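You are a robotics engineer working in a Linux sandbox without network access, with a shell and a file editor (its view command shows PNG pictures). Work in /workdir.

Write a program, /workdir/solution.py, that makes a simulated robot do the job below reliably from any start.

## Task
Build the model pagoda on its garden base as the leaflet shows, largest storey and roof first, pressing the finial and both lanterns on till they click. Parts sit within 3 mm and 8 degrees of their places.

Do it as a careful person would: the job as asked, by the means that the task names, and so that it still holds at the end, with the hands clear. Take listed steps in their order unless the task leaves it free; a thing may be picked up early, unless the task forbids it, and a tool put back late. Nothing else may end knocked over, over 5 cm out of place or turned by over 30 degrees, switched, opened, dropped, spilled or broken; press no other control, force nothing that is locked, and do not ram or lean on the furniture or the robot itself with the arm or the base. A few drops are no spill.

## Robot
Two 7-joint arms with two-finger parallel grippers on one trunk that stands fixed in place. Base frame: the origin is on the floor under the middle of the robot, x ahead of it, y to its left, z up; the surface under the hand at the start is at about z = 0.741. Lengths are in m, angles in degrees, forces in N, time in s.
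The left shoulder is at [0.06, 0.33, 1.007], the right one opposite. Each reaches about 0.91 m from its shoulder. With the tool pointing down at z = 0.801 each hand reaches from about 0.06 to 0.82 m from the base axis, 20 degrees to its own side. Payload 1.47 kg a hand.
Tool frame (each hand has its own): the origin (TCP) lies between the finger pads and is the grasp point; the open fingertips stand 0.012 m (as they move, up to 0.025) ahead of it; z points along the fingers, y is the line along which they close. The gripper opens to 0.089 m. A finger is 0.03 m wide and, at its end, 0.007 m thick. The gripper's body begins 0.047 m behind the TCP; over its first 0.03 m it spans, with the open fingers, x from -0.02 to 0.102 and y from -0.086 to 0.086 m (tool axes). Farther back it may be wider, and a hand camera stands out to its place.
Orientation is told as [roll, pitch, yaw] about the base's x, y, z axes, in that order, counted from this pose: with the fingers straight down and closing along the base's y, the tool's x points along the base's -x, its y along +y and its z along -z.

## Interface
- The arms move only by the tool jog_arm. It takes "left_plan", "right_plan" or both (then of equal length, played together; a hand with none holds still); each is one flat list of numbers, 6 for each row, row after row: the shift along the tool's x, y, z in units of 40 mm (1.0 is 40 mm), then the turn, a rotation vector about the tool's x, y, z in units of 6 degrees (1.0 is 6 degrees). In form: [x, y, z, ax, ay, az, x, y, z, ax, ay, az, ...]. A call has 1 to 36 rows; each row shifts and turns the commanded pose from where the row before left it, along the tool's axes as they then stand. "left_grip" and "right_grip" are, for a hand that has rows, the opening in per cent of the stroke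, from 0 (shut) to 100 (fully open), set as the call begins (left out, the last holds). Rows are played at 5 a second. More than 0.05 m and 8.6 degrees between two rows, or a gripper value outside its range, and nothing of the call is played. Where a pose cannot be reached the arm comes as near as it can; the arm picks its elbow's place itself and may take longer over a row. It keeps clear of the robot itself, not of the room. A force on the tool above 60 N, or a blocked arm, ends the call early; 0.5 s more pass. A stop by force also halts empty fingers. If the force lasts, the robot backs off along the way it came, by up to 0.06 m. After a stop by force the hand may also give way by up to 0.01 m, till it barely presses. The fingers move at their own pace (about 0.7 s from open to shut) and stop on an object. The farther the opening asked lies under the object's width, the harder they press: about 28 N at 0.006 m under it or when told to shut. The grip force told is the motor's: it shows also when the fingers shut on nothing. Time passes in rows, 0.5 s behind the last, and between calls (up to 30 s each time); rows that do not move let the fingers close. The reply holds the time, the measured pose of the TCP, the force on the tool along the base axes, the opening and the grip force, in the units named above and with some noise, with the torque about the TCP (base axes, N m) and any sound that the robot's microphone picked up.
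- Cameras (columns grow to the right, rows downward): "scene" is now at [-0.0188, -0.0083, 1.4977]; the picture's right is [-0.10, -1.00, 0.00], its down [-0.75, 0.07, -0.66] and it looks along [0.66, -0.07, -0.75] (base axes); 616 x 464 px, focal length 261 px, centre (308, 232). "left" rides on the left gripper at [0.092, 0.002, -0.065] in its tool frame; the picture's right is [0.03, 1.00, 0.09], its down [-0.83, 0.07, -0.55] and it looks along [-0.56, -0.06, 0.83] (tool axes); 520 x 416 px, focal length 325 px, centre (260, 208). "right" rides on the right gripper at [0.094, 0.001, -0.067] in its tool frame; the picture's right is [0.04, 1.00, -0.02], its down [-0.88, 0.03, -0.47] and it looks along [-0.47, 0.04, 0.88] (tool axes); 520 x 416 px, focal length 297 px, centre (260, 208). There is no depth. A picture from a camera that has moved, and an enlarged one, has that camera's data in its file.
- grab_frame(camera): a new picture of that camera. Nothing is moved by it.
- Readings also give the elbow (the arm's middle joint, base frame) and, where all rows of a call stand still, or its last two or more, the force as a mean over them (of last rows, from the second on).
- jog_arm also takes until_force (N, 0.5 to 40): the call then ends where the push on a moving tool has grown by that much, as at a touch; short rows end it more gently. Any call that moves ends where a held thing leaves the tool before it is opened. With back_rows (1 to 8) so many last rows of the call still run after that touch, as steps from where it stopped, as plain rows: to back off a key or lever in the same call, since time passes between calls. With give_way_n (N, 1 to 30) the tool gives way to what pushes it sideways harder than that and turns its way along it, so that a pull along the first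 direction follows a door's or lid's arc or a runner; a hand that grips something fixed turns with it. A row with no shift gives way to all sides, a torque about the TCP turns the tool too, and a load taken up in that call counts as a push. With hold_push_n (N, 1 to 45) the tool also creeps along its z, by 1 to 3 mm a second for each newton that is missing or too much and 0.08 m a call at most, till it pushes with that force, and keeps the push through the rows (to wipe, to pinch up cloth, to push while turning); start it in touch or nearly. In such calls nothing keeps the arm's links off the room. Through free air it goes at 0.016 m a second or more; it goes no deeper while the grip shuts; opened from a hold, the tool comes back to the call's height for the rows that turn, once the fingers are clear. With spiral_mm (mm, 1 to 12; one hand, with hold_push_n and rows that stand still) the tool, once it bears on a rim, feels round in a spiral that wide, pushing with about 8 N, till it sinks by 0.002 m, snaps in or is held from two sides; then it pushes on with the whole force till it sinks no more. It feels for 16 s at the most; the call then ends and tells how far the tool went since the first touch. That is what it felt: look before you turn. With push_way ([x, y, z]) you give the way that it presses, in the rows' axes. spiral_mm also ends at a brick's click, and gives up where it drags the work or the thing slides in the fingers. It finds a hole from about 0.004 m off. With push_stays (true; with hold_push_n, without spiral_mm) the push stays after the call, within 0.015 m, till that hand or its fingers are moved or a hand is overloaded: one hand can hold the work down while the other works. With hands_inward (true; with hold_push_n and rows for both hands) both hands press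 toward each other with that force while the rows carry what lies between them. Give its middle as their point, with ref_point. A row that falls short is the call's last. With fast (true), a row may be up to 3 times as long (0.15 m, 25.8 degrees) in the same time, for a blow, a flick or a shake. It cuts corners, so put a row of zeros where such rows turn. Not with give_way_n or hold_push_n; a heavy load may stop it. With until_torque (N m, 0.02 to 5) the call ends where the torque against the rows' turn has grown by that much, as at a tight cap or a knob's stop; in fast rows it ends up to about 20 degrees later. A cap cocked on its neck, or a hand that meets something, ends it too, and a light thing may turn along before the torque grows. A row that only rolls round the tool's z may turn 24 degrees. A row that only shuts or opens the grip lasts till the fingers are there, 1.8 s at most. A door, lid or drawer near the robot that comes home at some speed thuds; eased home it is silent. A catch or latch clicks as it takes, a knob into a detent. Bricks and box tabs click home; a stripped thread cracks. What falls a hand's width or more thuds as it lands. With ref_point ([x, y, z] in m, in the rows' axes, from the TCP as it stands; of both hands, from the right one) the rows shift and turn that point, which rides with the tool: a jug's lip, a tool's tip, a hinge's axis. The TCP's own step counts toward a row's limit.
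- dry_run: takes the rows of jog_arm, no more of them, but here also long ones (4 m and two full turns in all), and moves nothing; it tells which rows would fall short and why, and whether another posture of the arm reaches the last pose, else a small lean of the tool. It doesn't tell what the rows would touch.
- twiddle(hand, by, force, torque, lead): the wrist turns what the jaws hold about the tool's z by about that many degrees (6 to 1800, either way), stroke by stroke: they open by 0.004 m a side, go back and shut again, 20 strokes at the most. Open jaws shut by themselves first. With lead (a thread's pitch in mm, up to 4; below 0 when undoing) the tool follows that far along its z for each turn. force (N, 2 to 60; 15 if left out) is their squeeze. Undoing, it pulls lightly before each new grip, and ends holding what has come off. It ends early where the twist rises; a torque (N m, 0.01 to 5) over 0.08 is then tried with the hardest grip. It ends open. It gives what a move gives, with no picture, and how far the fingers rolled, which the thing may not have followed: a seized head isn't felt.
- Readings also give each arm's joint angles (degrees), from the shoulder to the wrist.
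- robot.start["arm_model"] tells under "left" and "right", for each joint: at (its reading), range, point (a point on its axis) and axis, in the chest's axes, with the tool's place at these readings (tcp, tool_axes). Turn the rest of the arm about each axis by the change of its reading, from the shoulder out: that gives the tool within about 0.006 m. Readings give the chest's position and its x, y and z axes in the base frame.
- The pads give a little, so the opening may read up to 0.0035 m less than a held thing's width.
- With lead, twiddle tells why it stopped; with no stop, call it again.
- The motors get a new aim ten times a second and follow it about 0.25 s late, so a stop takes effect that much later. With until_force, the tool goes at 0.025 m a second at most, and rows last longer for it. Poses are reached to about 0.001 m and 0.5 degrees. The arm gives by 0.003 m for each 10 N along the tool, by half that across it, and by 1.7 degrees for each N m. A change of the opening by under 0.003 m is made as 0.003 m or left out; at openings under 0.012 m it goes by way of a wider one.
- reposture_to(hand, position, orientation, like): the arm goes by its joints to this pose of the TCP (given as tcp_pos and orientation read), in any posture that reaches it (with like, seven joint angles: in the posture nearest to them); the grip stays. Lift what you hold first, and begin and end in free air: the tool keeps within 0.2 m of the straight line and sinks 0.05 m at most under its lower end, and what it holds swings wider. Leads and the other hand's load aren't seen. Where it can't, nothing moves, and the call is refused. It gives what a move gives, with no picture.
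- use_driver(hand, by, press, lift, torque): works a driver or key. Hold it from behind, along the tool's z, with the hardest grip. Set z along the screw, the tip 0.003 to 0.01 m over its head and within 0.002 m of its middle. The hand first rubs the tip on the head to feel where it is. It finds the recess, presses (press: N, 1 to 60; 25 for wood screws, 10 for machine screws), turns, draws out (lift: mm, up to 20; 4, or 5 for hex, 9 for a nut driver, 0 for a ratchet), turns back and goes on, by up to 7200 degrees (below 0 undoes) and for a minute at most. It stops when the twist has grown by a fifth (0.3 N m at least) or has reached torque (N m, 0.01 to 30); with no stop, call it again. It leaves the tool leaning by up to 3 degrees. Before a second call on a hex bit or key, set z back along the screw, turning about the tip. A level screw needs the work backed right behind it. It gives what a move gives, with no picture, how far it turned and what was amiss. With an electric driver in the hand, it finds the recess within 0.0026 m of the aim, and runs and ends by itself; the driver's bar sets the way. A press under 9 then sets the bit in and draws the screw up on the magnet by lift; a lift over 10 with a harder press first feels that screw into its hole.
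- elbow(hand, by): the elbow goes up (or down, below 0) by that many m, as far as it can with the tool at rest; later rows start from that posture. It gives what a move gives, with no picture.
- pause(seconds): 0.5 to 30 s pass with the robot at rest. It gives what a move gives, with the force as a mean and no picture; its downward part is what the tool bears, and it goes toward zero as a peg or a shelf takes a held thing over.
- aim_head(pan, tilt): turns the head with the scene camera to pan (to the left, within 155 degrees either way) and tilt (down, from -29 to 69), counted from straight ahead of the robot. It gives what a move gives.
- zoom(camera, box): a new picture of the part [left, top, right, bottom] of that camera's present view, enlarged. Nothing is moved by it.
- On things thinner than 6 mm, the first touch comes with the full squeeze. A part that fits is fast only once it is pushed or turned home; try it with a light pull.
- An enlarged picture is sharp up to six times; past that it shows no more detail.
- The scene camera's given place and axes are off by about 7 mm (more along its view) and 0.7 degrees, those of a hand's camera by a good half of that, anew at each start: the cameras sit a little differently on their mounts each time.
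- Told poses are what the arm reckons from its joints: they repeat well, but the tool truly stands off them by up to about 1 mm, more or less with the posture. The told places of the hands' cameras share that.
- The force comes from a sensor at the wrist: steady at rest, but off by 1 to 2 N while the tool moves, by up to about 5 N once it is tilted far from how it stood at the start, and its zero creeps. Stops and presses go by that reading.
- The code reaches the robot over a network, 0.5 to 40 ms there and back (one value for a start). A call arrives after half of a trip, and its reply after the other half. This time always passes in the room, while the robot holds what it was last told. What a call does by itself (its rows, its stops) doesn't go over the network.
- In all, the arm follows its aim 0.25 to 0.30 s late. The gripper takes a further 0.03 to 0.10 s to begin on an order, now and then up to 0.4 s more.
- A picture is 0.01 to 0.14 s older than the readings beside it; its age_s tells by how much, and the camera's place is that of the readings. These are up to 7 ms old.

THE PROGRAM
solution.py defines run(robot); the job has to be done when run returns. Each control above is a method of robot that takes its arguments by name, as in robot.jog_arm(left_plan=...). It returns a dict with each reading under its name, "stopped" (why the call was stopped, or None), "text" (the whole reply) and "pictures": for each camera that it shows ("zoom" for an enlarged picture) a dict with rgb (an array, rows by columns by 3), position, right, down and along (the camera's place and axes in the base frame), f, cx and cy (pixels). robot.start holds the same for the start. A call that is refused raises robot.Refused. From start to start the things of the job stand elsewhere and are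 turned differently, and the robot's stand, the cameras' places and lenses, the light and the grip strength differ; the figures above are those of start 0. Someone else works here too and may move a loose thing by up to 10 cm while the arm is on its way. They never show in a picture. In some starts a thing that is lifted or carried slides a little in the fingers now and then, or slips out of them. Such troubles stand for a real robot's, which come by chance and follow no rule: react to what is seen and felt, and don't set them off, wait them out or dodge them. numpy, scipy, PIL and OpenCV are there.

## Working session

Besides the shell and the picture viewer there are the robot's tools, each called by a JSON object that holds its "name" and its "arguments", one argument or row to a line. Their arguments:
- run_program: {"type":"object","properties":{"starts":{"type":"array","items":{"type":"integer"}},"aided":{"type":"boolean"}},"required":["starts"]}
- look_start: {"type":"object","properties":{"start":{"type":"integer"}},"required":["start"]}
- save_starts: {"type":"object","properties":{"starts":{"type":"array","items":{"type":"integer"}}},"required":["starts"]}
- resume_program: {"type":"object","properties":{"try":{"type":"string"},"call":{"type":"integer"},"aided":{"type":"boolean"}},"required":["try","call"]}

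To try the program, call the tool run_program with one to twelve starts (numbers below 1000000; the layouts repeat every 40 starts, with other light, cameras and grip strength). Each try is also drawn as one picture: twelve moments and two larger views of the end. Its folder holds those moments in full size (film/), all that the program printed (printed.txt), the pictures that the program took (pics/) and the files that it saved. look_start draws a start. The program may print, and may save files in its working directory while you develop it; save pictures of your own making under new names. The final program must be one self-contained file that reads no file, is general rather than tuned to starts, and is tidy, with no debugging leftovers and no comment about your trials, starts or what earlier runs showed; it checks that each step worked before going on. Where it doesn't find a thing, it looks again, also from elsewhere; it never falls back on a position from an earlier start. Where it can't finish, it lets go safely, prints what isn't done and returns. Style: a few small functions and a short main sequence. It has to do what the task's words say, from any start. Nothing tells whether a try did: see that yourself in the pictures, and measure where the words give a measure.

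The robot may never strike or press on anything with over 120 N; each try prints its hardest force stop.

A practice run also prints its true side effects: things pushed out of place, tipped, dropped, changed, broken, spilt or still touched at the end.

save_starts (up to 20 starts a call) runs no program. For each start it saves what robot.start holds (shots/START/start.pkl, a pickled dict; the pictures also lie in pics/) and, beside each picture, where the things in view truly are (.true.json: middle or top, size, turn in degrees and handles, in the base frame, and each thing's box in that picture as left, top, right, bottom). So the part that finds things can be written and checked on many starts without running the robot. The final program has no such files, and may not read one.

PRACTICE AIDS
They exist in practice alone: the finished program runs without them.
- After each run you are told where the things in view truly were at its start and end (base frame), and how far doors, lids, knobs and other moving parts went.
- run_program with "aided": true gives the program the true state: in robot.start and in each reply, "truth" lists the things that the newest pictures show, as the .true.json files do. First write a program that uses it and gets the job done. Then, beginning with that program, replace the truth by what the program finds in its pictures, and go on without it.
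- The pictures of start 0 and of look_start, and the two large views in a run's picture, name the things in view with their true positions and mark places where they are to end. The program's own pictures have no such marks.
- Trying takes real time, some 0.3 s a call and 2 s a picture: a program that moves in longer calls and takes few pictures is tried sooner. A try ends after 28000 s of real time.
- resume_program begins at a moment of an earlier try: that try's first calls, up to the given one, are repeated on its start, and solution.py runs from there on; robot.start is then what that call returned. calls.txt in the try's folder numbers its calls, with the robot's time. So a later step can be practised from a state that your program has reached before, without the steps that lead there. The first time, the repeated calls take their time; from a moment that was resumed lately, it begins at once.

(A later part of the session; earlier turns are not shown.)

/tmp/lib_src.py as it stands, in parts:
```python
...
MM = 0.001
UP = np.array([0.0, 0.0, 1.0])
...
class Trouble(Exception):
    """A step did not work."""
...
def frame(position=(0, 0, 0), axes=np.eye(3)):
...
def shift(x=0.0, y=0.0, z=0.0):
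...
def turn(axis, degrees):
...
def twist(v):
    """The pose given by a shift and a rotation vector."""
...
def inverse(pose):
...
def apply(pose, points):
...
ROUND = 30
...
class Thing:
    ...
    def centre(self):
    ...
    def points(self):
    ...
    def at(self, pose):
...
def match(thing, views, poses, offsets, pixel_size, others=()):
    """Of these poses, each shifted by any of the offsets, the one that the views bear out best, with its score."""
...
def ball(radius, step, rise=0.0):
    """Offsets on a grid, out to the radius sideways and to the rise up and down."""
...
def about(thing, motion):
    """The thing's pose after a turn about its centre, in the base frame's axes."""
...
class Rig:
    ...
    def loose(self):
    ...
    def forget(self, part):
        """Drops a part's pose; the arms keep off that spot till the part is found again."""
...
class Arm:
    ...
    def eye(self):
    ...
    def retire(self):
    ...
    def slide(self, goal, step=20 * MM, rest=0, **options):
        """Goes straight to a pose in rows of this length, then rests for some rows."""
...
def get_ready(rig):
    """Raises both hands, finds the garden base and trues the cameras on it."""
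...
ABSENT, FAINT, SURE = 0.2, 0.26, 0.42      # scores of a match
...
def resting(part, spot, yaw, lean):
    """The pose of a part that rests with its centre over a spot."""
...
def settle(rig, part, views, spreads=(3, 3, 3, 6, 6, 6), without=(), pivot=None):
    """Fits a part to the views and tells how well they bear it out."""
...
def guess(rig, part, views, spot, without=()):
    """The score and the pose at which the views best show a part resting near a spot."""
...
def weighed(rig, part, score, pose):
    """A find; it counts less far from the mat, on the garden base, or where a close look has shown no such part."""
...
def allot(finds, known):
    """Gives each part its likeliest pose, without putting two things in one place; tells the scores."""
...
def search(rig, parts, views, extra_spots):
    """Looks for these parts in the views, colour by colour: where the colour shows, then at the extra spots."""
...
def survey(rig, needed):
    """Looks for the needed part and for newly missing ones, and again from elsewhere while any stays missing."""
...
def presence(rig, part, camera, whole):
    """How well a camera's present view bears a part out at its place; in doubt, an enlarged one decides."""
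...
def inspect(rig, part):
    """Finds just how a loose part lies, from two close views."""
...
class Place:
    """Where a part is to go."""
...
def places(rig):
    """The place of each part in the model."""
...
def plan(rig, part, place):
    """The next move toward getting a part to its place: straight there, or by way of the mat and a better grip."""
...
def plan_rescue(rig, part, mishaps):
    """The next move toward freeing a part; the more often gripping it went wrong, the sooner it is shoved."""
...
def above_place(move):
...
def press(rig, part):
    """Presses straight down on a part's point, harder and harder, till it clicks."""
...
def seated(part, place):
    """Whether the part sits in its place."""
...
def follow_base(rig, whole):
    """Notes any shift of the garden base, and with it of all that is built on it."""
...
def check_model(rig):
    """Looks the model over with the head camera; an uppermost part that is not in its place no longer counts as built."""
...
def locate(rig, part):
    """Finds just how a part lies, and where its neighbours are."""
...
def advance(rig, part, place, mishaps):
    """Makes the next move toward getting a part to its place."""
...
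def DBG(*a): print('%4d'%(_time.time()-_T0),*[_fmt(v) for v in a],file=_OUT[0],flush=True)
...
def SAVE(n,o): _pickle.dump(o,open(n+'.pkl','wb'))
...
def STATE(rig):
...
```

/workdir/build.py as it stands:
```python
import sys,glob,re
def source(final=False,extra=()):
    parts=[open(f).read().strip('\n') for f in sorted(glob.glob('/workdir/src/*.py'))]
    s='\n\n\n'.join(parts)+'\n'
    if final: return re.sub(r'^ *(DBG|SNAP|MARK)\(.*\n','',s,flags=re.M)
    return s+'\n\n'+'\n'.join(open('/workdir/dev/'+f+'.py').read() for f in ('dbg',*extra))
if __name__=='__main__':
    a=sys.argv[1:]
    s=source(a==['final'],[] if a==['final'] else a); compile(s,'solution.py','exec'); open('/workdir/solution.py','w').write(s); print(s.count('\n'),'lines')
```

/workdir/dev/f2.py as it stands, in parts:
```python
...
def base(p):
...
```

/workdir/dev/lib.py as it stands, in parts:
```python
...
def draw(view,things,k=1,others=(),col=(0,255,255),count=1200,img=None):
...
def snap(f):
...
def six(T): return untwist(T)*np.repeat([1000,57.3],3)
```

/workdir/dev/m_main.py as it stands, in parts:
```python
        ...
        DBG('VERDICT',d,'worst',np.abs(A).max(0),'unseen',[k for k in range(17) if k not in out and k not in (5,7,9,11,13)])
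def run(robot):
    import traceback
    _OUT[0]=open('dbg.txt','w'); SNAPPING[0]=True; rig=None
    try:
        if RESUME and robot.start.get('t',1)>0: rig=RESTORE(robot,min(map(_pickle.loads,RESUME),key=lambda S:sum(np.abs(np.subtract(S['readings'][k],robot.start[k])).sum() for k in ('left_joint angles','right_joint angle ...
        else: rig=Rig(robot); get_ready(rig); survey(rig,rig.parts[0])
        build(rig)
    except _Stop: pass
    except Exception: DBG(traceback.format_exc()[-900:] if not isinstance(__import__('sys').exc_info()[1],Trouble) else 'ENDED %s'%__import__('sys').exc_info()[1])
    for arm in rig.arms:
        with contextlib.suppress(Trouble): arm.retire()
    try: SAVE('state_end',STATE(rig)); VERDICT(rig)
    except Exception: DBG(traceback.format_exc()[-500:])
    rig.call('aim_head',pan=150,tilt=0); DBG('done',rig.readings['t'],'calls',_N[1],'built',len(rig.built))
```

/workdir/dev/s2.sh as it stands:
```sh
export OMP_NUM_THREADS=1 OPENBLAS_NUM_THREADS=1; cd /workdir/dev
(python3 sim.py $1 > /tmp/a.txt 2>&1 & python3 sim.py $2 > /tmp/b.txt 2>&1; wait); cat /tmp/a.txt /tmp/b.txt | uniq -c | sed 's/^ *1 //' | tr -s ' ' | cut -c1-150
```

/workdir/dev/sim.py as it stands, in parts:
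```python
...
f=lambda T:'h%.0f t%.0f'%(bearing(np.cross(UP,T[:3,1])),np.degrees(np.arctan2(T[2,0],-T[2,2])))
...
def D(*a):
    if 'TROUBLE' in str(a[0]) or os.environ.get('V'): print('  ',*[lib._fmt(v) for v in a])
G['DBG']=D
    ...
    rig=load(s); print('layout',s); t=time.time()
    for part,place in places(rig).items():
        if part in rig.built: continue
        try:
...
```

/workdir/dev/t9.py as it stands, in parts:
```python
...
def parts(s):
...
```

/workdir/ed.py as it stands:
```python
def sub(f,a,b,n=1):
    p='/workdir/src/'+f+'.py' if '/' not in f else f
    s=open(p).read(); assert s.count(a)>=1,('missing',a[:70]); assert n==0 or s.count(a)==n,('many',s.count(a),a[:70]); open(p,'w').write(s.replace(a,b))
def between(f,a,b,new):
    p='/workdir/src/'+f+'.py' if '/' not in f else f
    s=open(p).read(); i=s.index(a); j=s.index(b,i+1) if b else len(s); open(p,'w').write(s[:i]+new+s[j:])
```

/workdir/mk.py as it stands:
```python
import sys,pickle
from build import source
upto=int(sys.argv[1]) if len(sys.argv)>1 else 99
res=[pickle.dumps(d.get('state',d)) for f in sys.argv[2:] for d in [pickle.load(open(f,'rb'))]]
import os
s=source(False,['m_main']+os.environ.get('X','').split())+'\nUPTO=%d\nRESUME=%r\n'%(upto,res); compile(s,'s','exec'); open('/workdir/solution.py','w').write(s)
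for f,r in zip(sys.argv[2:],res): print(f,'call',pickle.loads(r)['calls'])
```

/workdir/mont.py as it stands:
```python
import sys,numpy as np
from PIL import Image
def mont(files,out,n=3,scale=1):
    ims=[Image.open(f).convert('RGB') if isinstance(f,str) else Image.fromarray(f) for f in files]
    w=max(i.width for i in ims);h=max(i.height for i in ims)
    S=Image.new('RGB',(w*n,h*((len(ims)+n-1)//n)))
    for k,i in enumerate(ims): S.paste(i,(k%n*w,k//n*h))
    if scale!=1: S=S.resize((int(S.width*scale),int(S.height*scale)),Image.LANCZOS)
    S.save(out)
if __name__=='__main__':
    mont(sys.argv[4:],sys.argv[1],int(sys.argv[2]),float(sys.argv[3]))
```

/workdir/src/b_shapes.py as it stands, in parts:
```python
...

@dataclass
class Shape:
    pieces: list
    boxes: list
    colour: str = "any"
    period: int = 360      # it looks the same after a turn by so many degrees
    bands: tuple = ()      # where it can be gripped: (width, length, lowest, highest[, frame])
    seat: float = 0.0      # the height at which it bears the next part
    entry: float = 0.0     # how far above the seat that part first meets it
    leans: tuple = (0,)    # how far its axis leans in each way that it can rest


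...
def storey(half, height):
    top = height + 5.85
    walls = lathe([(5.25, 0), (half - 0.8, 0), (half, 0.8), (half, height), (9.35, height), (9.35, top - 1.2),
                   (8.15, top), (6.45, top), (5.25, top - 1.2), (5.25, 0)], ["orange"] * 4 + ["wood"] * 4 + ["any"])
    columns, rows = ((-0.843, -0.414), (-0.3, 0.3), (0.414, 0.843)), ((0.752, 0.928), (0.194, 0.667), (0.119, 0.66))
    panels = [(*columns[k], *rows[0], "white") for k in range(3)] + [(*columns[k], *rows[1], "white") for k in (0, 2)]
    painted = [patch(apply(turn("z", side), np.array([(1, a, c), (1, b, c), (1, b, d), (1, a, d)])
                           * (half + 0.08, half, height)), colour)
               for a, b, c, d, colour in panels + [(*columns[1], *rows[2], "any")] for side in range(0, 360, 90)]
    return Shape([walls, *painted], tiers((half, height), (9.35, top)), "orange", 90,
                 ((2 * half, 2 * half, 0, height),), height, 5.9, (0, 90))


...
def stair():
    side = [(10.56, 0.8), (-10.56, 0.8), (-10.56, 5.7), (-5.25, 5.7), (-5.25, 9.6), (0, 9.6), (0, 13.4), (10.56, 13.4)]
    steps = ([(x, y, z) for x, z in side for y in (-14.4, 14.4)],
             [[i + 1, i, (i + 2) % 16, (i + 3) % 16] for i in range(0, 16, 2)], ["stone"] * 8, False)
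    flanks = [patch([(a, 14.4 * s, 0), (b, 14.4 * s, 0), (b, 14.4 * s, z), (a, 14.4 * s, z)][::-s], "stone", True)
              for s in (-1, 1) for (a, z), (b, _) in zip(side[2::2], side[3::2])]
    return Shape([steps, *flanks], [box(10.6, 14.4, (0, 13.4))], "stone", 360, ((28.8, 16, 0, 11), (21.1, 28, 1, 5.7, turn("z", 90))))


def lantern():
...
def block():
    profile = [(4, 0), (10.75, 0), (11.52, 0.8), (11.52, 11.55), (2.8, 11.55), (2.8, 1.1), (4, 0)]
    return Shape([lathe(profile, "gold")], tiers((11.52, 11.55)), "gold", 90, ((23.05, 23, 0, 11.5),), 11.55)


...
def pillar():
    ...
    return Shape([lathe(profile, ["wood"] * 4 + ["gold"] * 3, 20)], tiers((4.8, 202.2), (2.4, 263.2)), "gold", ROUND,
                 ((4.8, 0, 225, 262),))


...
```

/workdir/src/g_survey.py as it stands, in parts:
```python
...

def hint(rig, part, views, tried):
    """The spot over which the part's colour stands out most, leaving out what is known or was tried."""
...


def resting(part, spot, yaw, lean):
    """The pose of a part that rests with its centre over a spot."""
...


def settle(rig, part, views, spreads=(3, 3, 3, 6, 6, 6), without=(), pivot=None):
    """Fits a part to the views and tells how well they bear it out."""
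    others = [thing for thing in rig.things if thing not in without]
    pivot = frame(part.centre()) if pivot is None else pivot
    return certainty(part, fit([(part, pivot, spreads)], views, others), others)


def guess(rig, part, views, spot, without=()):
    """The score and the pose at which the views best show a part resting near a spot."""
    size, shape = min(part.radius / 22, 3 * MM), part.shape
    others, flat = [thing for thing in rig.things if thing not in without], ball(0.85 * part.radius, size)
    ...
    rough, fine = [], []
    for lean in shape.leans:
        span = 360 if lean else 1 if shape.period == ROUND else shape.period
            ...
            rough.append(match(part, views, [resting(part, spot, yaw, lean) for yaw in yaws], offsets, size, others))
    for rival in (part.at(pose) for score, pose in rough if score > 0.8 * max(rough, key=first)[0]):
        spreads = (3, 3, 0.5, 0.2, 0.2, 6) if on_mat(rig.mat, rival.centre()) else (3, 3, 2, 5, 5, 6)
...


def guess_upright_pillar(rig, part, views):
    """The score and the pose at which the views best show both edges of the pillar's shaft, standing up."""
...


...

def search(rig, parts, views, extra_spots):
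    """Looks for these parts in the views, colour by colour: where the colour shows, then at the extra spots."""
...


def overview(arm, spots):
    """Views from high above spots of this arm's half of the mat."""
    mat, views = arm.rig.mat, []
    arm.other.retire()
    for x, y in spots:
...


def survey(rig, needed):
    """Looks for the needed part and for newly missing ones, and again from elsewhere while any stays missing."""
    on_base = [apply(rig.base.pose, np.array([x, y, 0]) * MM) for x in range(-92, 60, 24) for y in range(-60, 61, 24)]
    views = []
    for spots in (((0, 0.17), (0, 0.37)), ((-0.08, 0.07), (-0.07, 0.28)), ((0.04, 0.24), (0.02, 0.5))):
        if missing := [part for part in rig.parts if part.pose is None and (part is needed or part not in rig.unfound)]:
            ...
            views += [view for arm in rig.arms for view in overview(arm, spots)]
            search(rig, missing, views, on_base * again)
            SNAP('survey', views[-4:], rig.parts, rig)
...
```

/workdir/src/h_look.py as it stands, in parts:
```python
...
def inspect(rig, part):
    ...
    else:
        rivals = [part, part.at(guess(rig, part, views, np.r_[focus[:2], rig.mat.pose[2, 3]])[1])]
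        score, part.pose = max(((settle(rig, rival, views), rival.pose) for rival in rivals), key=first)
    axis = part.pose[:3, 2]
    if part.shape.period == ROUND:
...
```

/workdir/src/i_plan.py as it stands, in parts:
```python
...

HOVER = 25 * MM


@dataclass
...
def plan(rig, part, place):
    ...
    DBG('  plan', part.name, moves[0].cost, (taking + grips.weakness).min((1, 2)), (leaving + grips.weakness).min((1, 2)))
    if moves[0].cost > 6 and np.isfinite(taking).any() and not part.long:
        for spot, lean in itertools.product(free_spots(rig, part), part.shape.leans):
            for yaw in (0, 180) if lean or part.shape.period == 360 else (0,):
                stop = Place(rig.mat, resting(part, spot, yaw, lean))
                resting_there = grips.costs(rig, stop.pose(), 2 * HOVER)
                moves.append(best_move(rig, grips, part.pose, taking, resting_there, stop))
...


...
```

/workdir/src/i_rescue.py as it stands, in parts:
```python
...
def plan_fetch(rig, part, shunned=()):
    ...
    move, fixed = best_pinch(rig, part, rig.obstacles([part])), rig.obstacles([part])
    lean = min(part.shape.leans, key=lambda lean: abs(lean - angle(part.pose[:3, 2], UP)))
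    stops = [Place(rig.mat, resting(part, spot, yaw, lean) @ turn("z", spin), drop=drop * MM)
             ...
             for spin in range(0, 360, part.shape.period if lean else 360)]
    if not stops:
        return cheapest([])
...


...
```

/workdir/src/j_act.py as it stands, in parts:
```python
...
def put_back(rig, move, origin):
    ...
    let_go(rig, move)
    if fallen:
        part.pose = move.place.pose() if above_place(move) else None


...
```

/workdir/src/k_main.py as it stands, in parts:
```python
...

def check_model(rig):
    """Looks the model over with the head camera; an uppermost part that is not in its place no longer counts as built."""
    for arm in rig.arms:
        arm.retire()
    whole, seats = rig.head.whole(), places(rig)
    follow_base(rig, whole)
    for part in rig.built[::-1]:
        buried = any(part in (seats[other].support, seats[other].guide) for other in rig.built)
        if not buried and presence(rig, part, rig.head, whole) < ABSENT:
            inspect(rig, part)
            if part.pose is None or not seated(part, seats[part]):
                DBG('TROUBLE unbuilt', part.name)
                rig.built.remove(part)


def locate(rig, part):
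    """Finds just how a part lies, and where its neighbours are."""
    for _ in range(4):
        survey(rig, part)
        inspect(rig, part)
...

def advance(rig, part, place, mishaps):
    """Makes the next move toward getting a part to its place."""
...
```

```bash
cd /workdir; for x in 029_start1:329 029_start12:190 029_start12:829 029_start5:1277 031_start11:253 031_start18:347 031_start6:207 033_start22:802 033_start25:256 033_start27:448 033_start27:508; do r=${x%:*}; n=${x#*:}; echo "== $x"; grep -B3 -A14 "!! $n " runs/$r/dbg.txt | grep -E "mishap|inspect|press|lower|gripped|watch" | tr -s ' ' | cut -c1-130 | head -5; grep -A200 "!! $n " runs/$r/dbg.txt | grep -m1 inspect | cut -c1-100; done; grep -B1 reposture runs/033_start27/calls.txt | sed -n 100,104p | cut -c1-200
```

```text
== 029_start1:329
 728 gripped 48.609 48.700 20.6000 [0.10 -0.20 2.10]
 740 mishap the fingers do not hold the storey 1 as they should 42.000 <617.1 21.9 793.1 y95.0 t0.1>
 792 inspect storey 1 0.578 <549.9 -194.0 742.5 y-7.6 t0.1>
 817 gripped 48.609 48.700 23.5000 [-0.20 0.00 0.30]
 847 watch 0.552 off [0.62 0.22 21.73 -0.23 0.14 -0.09] moved [-0.03 -0.28 2.74 0.15 -0.13 0.30] support [0.52 0.41] 
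 792 inspect storey 1 0.578 <549.9 -194.0 742.5 y-7.6 t0.1>
== 029_start12:190
 510 gripped 20.350 20.000 21.6000 [0.00 0.10 0.10]
 517 mishap the fingers do not hold the right lantern as they should 11.200 <631.2 -455.7 802.6 y43.8 t85.5>
 569 inspect right lantern 0.532 <697.3 -366.7 752.6 y-116.3 t85.8>
 603 gripped 20.350 20.000 22.1000 [-0.10 0.00 0.00]
 635 watch 0.495 off [-0.82 0.81 25.15 0.36 -0.08 0.72] moved [0.04 -0.12 -0.84 0.99 0.06 -0.02] support [0.57] 
 569 inspect right lantern 0.532 <697.3 -366.7 752.6 y-116.3 t85.8>
== 029_start12:829
1811 gripped 30.263 30.000 24.3000 [-0.10 0.40 0.40]
1815 mishap the fingers do not hold the roof 5 as they should 23.600 <558.5 54.2 772.8 y83.4 t0.2>
1866 inspect roof 5 0.608 <557.9 55.9 744.5 y83.2 t0.1>
1890 gripped 30.263 30.000 27.3000 [0.00 0.20 0.60]
1923 watch 0.521 off [0.13 -0.22 24.18 -0.02 -0.18 0.25] moved [0.06 -0.27 -0.28 0.11 -0.12 -0.20] support [0.14 0.06 0.49 0.53] 
1866 inspect roof 5 0.608 <557.9 55.9 744.5 y83.2 t0.1>
== 029_start5:1277
3720 gripped 13.128 12.800 28.1000 [0.50 0.00 0.10]
3734 mishap the right arm did not get where it should: stopped (right hand): the held thing left the tool; the commanded pose is n
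3788 inspect finial 0.484 <603.0 -248.6 760.1 y-29.2 t91.8>
3818 gripped 13.128 12.800 18.3000 [0.20 0.30 -0.10]
3856 watch 0.471 off [0.28 0.82 24.60 0.94 0.19 1.27] moved [-0.04 -0.50 0.12 1.36 -0.35 1.01] support [0.39 0.24 0.37] tip [637.7
3788 inspect finial 0.484 <603.0 -248.6 760.1 y-29.2 t91.8>
== 031_start11:253
 581 gripped 19.921 19.600 16.8000 [-0.10 -0.60 0.20]
 584 mishap the fingers do not hold the right lantern as they should 12.400 <714.7 -390.9 782.8 y-133.1 t70.1>
== 031_start18:347
 874 gripped 39.083 38.800 27.2000 [-0.70 -1.50 -0.80]
 889 mishap the right arm did not get where it should: stopped (right hand): the held thing left the tool; the commanded pose is n
1018 inspect right lantern 0.564 <695.5 -30.8 752.2 y160.1 t85.6>
== 031_start6:207
 402 gripped 19.795 19.700 21.6000 [0.20 -0.10 0.20]
 415 mishap the left arm did not get where it should: stopped (left hand): the held thing left the tool; the commanded pose is now
 458 inspect right lantern 0.506 <561.6 -194.9 748.2 y-42.8 t86.6>
 458 inspect right lantern 0.506 <561.6 -194.9 748.2 y-42.8 t86.6>
== 033_start22:802
1526 gripped 30.880 30.800 22.1000 [-0.70 -0.30 0.80]
1534 mishap the left arm did not get where it should: stopped (left hand): the held thing left the tool; the commanded pose is now
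1582 inspect roof 5 0.510 <639.2 421.2 741.8 y-4.0 t0.1>
1582 inspect roof 5 0.510 <639.2 421.2 741.8 y-4.0 t0.1>
== 033_start25:256
 695 gripped 19.678 19.100 22.2000 [-1.00 0.70 -0.80]
 700 mishap the fingers do not hold the right lantern as they should 10.400 <692.7 -412.9 813.1 y173.7 t85.8>
 753 inspect right lantern 0.538 <668.2 -380.0 763.9 y162.2 t86.7>
 777 gripped 19.678 19.700 22.0000 [-1.00 0.60 -1.30]
 753 inspect right lantern 0.538 <668.2 -380.0 763.9 y162.2 t86.7>
== 033_start27:448
 919 gripped 48.433 48.300 21.7000 [-0.20 -0.20 0.50]
 928 mishap the left arm did not get where it should: stopped (left hand): the held thing left the tool; the commanded pose is now
 979 inspect roof 2 0.523 <479.3 372.7 740.4 y0.3 t0.2>
 979 inspect roof 2 0.523 <479.3 372.7 740.4 y0.3 t0.2>
== 033_start27:508
 994 gripped 48.433 48.300 21.4000 [0.20 -0.10 0.30]
1006 mishap the fingers do not hold the roof 2 as they should 39.400 <581.1 86.1 867.3 y6.1 t0.1>
1028 inspect storey 2 0.215 <579.4 86.1 811.1 y7.0 t0.1>
1040 inspect stair 0.503 <531.6 81.9 749.4 y5.4 t1.5>
1052 inspect right lantern 0.467 <501.9 29.4 753.3 y-120.3 t0.1>
1028 inspect storey 2 0.215 <579.4 86.1 811.1 y7.0 t0.1>
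167 208.0 s reposture_to
--
170 209.1 s zoom
171 211.1 s reposture_to
172 212.5 s reposture_to
```

```bash
cd /workdir; PYTHONPATH=. python3 - <<'E'
from ed import *
# resting poses
sub('b_shapes','''@dataclass
class Shape:''','''def leaning(*degrees):
    return tuple(turn("y", lean) for lean in degrees)


@dataclass
class Shape:''')
sub('b_shapes','''    period: int = 360      # it looks the same after a turn by so many degrees
    bands: tuple = ()      # where it can be gripped: (width, length, lowest, highest[, frame])
    seat: float = 0.0      # the height at which it bears the next part
    entry: float = 0.0     # how far above the seat that part first meets it
    leans: tuple = (0,)    # how far its axis leans in each way that it can rest
''','''    period: int = 360           # it looks the same after a turn by so many degrees
    bands: tuple = ()           # where it can be gripped: (width, length, lowest, highest[, frame])
    seat: float = 0.0           # the height at which it bears the next part
    entry: float = 0.0          # how far above the seat that part first meets it
    rests: tuple = leaning(0)   # the attitudes in which it can rest
''')
sub('b_shapes','height, 5.9, (0, 90))','height, 5.9, leaning(0, 90))')
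sub('b_shapes','leans=(','rests=leaning(',0)
sub('b_shapes','''"stone", 360, ((28.8, 16, 0, 11), (21.1, 28, 1, 5.7, turn("z", 90))))''','''"stone", 360,
                 ((28.8, 16, 0, 11), (21.1, 28, 1, 5.7, turn("z", 90))),
                 rests=(*leaning(0, 90, 180, 216), turn("x", 90), turn("x", -90)))''')
sub('b_shapes','((23.05, 23, 0, 11.5),), 11.55)','((23.05, 23, 0, 11.5),), 11.55,\n                 rests=leaning(0, 90))')
sub('b_shapes','((4.8, 0, 225, 262),))','((4.8, 0, 225, 262),), rests=leaning(0, 90))')
between('g_survey','def resting(','\n\n\ndef settle','''def resting(part, spot, yaw, rest):
    """The pose of a part that rests with its centre over a spot."""
    pose = turn("z", yaw) @ rest @ frame(-part.middle)
    return frame(spot - UP * apply(pose, part.mesh.points)[:, 2].min()) @ pose


def unlike_yaws(part, rest, step):
    """Turns about the vertical, in such steps, at each of which a resting part looks different."""
    return np.arange(0, 360 if rest[2, 2] < 1 else 1 if part.shape.period == ROUND else part.shape.period, step)''')
sub('g_survey','size, shape = min(part.radius / 22, 3 * MM), part.shape','size = min(part.radius / 22, 3 * MM)')
between('g_survey','    for lean in shape.leans:','    for rival in (part.at','''    for rest in part.shape.rests:
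        for _, yaws in itertools.groupby(unlike_yaws(part, rest, 200 * size / part.radius), lambda yaw: yaw // 90):
            rough.append(match(part, views, [resting(part, spot, yaw, rest) for yaw in yaws], offsets, size, others))
''')
sub('g_survey','''def guess_upright_pillar(''','''def guess_askew(rig, part, views, pose, without=()):
    """The score and the pose at which the views best show a part lying at any slant and height near a pose."""
    found, others = part.at(pose), [thing for thing in rig.things if thing not in without]
    for sway, size in ((15, part.radius / 16), (6, part.radius / 30)):
        poses = [about(found, twist(np.radians([0, 0, 0, *turns]))) for turns in ball(2.3 * sway, sway, 2 * sway)]
        offsets = ball(0.6 * sway * size, size, 0.6 * sway * size)
        found.pose = match(found, views, poses, offsets, min(size, 4 * MM), others)[1]
    return settle(rig, found, views, without=without), found.pose


def guess_upright_pillar(''')
between('g_survey','def search(','\n\n\ndef overview','''def search(rig, parts, views, thorough):
    """Looks for these parts in the views, colour by colour: where they were last and where the colour shows;
    a thorough search also looks all over the garden base, and for parts that lie askew."""
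    known = [part for part in rig.parts if part.pose is not None]
    on_base = [apply(rig.base.pose, np.array([x, y, 0]) * MM) for x in range(-92, 60, 24) for y in range(-60, 61, 24)]
    for colour, long in (("slate", 0), ("orange", 0), ("stone", 0), ("gold", 1), ("gold", 0)):
        wanted, tried = [part for part in parts if (part.shape.colour, part.long) == (colour, long)], []
        finds = [weighed(rig, part, *guess_upright_pillar(rig, part, views)) for part in wanted if long]
        last = [rig.last_seen[part] for part in wanted if part in rig.last_seen]

        def unsure():
            return sum(score > (FAINT if long else SURE) for score in allot(finds, known)) < len(wanted)

        DBG('  pillar', *finds[0][:2]) if finds else 0
        for spot in [under(rig, old) for old in last] + [None] * (len(wanted) + 6) + on_base * (thorough and not long):
            if unsure():
                tried.append(hint(rig, wanted[-1], views, tried) if spot is None else spot)
                finds += [weighed(rig, part, *guess(rig, part, views, tried[-1], wanted)) for part in wanted]
                DBG('  seek', tried[-1] * 1000, *[(f[2].name, f[1]) for f in [max(finds[-len(wanted):], key=first)]], [f[0] for f in finds[-len(wanted):]])
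        for _, pose, part in sorted((find for find in finds if find[0] < SURE), key=first, reverse=True)[:6 * thorough]:
            if unsure():
                finds.append(weighed(rig, part, *guess_askew(rig, part, views, pose, wanted)))
                DBG('  askew', part.name, *finds[-1][:2])
        allot(finds, known)''')
sub('g_survey','''def hint(''','''def under(rig, thing):
    return np.r_[thing.centre()[:2], rig.mat.pose[2, 3]]


def hint(''')
sub('g_survey','''    on_base = [apply(rig.base.pose, np.array([x, y, 0]) * MM) for x in range(-92, 60, 24) for y in range(-60, 61, 24)]
    views = []
''','''    views = []
''')
sub('g_survey','on_base * again','again')
sub('h_look','''        rivals = [part, part.at(guess(rig, part, views, np.r_[focus[:2], rig.mat.pose[2, 3]])[1])]
        score, part.pose = max(((settle(rig, rival, views), rival.pose) for rival in rivals), key=first)
''','''        rivals = [part, part.at(guess(rig, part, views, under(rig, part))[1])]
        finds = [(settle(rig, rival, views), rival.pose) for rival in rivals]
        if max(finds, key=first)[0] < SURE:
            finds += [guess_askew(rig, part, views, pose) for _, pose in finds]
            DBG('  askew', finds)
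        score, part.pose = max(finds, key=lambda find: find[0] - 0.02 * finds.index(find))
''')
sub('h_look','''        score, part.pose = max(finds, key=lambda find: find[0] - 0.02 * finds.index(find))
''','''        score, part.pose = max(finds, key=first)
''')
sub('g_survey','return settle(rig, found, views, without=without), found.pose','return 0.9 * settle(rig, found, views, without=without), found.pose')
between('i_plan','        for spot, lean in itertools','                resting_there =','''        for spot, rest in itertools.product(free_spots(rig, part), part.shape.rests[:2]):
            for yaw in unlike_yaws(part, rest, 90):
                stop = Place(rig.mat, resting(part, spot, yaw, rest))
''')
between('i_rescue','    lean = min(part.shape.leans','    if not stops','''    spins = np.array([turn("z", spin) for spin in range(0, 360, part.shape.period)])
    rest = max(part.shape.rests, key=lambda rest: (rest[2] @ spins @ part.pose[2]).max())
    stops = [Place(rig.mat, resting(part, spot, yaw, rest) @ spin, drop=drop * MM)
             for spot in free_spots(rig, part, shunned) for yaw in range(0, 360, 30) for drop in (0, 2, 5)
             for spin in (spins if rest[2, 2] < 1 else spins[:1])]
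''')
sub('j_act','''    if fallen:
        part.pose = move.place.pose() if above_place(move) else None
''','''    if fallen and above_place(move):
        part.pose = move.place.pose()
    elif fallen:
        part.pose = shift(z=rig.mat.pose[2, 3] - part.points()[:, 2].min()) @ part.pose
        rig.forget(part)
''')
between('k_main','def check_model(','\n\n\ndef locate','''def check_model(rig):
    """Looks the model over with the head camera; an uppermost part that is not in its place no longer counts as built."""
    for arm in rig.arms:
        arm.retire()
    whole, seats = rig.head.whole(), places(rig)
    follow_base(rig, whole)
    buried = [thing for part in rig.built for thing in (seats[part].support, seats[part].guide)]
    for part in [part for part in rig.built if part not in buried and presence(rig, part, rig.head, whole) < ABSENT]:
        if all(np.linalg.norm(other.centre() - part.centre()) > other.radius for other in rig.loose()):
            inspect(rig, part)
            if part.pose is None or not seated(part, seats[part]):
                rig.built.remove(part)
                raise Trouble(f"the {part.name} is no longer in its place")''')
between('k_main','def advance(','\n\n\ndef run(','''def perform(rig, part, move):
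    if np.isinf(move.cost):
        raise Trouble(f"there is no room to grip the {part.name}")
    (carry_out if move.place else nudge)(rig, move)


def will_be_boxed_in(rig, part):
    """Whether a loose part will be hard to take once the parts before it are in their places."""
    if part.pose is None or np.linalg.norm(under(rig, part) - rig.base.pose[:3, 3]) > 0.18:
        return False
    seats, poses = places(rig), {other: other.pose for other in rig.parts[:rig.parts.index(part)]}
    for other in poses:
        other.pose = seats[other].pose()
    cost = plan(rig, part, seats[part]).cost
    for other, pose in poses.items():
        other.pose = pose
    return cost > HARD


def clear_site(rig):
    """Moves those parts away that the model would box in."""
    for part in rig.loose():
        for attempt in range(4):
            if not will_be_boxed_in(rig, part):
                break
            DBG('boxed in', part.name, part.pose)
            with contextlib.suppress(Trouble):
                locate(rig, part)
                perform(rig, part, plan_rescue(rig, part, attempt / 2))


def mount(rig, part, mishaps):
    """Gets a part to its place, by as many moves as that takes, and presses it home if it is to click."""
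    place = places(rig)[part]
    for _ in range(16):
        locate(rig, part)
        if mishaps:
            check_model(rig)
        if not seated(part, place):
            move = plan(rig, part, place)
            if move.cost + 2 * max(0, mishaps - 1) > HARD and not part.long:
                rescue = plan_rescue(rig, part, mishaps)
                move = rescue if rescue.cost + 5 < move.cost + 2 * mishaps else move
            perform(rig, part, move)
            mishaps = 0
        if seated(part, place):
            if place.clicks and not rig.clicked:
                press(rig, part)
                part.pose = place.pose()
            rig.built, rig.clicked = [*rig.built, part], False
            return
    raise Trouble(f"the {part.name} could not be brought to its place")


def build(rig):
    """Mounts the parts in the leaflet's order and checks the model; a part that gives trouble is tried again."""
    mishaps = dict.fromkeys(rig.parts, 0)
    while True:
        try:
            for part in rig.parts:
                if part not in rig.built:
                    mount(rig, part, mishaps[part])
                    mishaps[part] += 1
            return check_model(rig)
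        except Trouble:
            DBG('TROUBLE', __import__('sys').exc_info()[1])
            mishaps[part] += 1
            if mishaps[part] > 6:
                raise


def twice_if_needed(step, *arguments):
    try:
        step(*arguments)
    except Trouble:
        DBG('TROUBLE', __import__('sys').exc_info()[1])
        step(*arguments)''')
sub('k_main','''        get_ready(rig)
        build(rig)
''','''        twice_if_needed(get_ready, rig)
        twice_if_needed(survey, rig, rig.parts[0])
        clear_site(rig)
        build(rig)
''')
sub('i_plan','HOVER = 25 * MM\n','HOVER = 25 * MM\nAWKWARD, HARD = 6, 8      # costs of a move\n')
sub('i_plan','moves[0].cost > 6','moves[0].cost > AWKWARD')
sub('f_setup','''    for arm in rig.arms:
        arm.slide(shift(z=max''','''    for camera in (rig.head, *(arm.camera for arm in rig.arms)):
        camera.correction = np.eye(4)
    for arm in rig.arms:
        arm.slide(shift(z=max''')
sub('/workdir/dev/m_main.py','get_ready(rig); survey(rig,rig.parts[0])',"twice_if_needed(get_ready,rig); twice_if_needed(survey,rig,rig.parts[0]); SAVE('state_first',STATE(rig)); clear_site(rig)")
sub('/workdir/dev/sim.py',"    for part,place in places(rig).items():\n        if part in","    if not rig.built: clear_site(rig)\n    for part,place in places(rig).items():\n        if part in")
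sub('/workdir/dev/sim.py',"if 'TROUBLE' in str(a[0]) or","if 'TROUBLE' in str(a[0]) or a[0] in('boxed in','nudge') or")
E
grep -n "lean" src/*.py | grep -v leaning | cut -c1-140; ls runs/033_start27 | grep -E "pkl" | grep -E "s04|s05" | tr '\n' ' '
```

```text
src/b_shapes.py:7:    return tuple(turn("y", lean) for lean in degrees)
src/d_kinematics.py:37:        lean = np.degrees(np.arctan2((poses[:, :2, 2] * unit(reach[:, :2])).sum(1), -poses[:, 2, 2]))
src/d_kinematics.py:40:        joints[:, 5] -= lean
src/i_plan.py:16:    slant: float = 0.0      # how much its way down leans toward the front
src/i_plan.py:171:    tools = np.array([frame(part.top()) @ attitude(heading, tilt + lean)
src/i_plan.py:173:                      for heading, tilt, lean in ways])
s040_presence_storey2.pkl s041_presence_stair.pkl s042_presence_rightlantern.pkl s043_presence_leftlantern.pkl s044_survey_finial.pkl s045_inspect_roof2.pkl s046_hover_roof2.pkl s047_base_gardenbase.pkl s048_presence_storey2.pkl s049_presence_roof2.pkl s050_inspect_storey2.pkl s051_presence_roof1.pkl s052_presence_stair.pkl s053_inspect_stair.pkl s054_presence_rightlantern.pkl s055_inspect_rightlantern.pkl s056_presence_leftlantern.pkl s057_inspect_leftlantern.pkl s058_survey_finial.pkl s059_survey_finial.pkl 
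```

```bash
cd /workdir/dev; python3 - <<'E'
from lib import *
rig,V=snap('033_start27/s050'); P=places(rig); rig.parts[5].pose=P[rig.parts[5]].pose(); p=rig.parts[6]; p.pose=P[p].pose()
t=time.time(); s,q=guess_askew(rig,p,V,p.pose); DBG(s,six(inverse(p.pose)@q),time.time()-t); p.pose=q
ims=[draw(v,[p],1,rig.things) for v in V]
DBG(plan(rig,p,P[p]).cost)
mont(ims,'../pics/m.png',2,1)
E
C=4.5 sh s2.sh "033_start20/state00" "029_start4/state00"
```

```text
   0 0.431 [-1.18 5.72 4.46 -12.05 -0.29 -1.92] 0.877
   1   plan roof 2 0.744 [0.72 1.53] [0.72 0.74]
   1 0.744
layout 033_start20/state00
 boxed in ringed spire <670.1 -93.9 736.3 y2.0 t0.2>
 ringed spire r c0.8 w14 h-2 t12>h-2 t12 (mat)
 stair r c0.7 w28 h10 t47>h-1 t49 (mat)
 repostures 305 time 80
layout 029_start4/state00
 right lantern r c5.2 w17 h103 t-4>h-89 t-4 (mat)
 stair r c5.9 w29 h12 t20>h1 t20 (mat)
 finial r c1.5 w25 h12 t18>h-72 t18 (mat)
 repostures 303 time 90
```

View /workdir/pics/m.png

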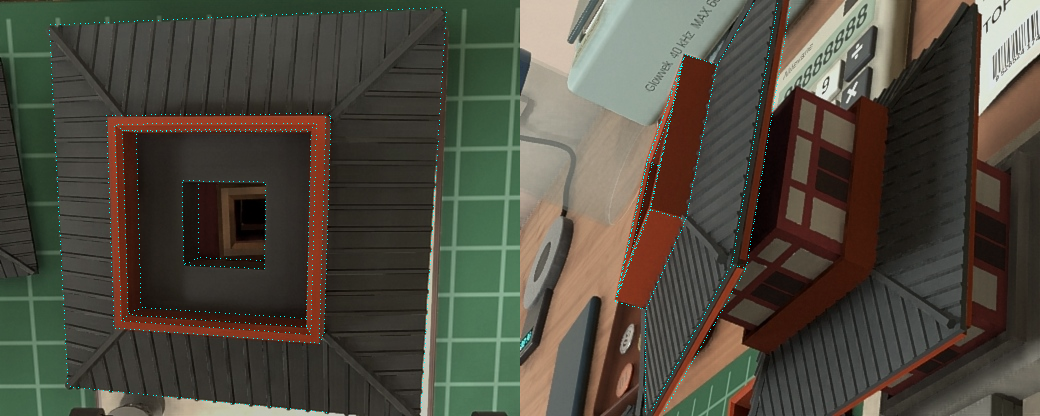

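```bash
cd /workdir; ls data | grep '^p' | tr '\n' ' '; python3 mk.py; cp -r src bak/src_8; cd dev; (C=5.5 nohup sh s2.sh "36 37 39 0 3 6 7 8 9" "10 11 13 18 23 29 31 38 12" > /tmp/reh.txt 2>&1 &)
```

```text
p10.pkl p18.pkl p2.pkl p23.pkl p29.pkl p3.pkl p31.pkl p36.pkl p38.pkl p7.pkl p9.pkl 
```

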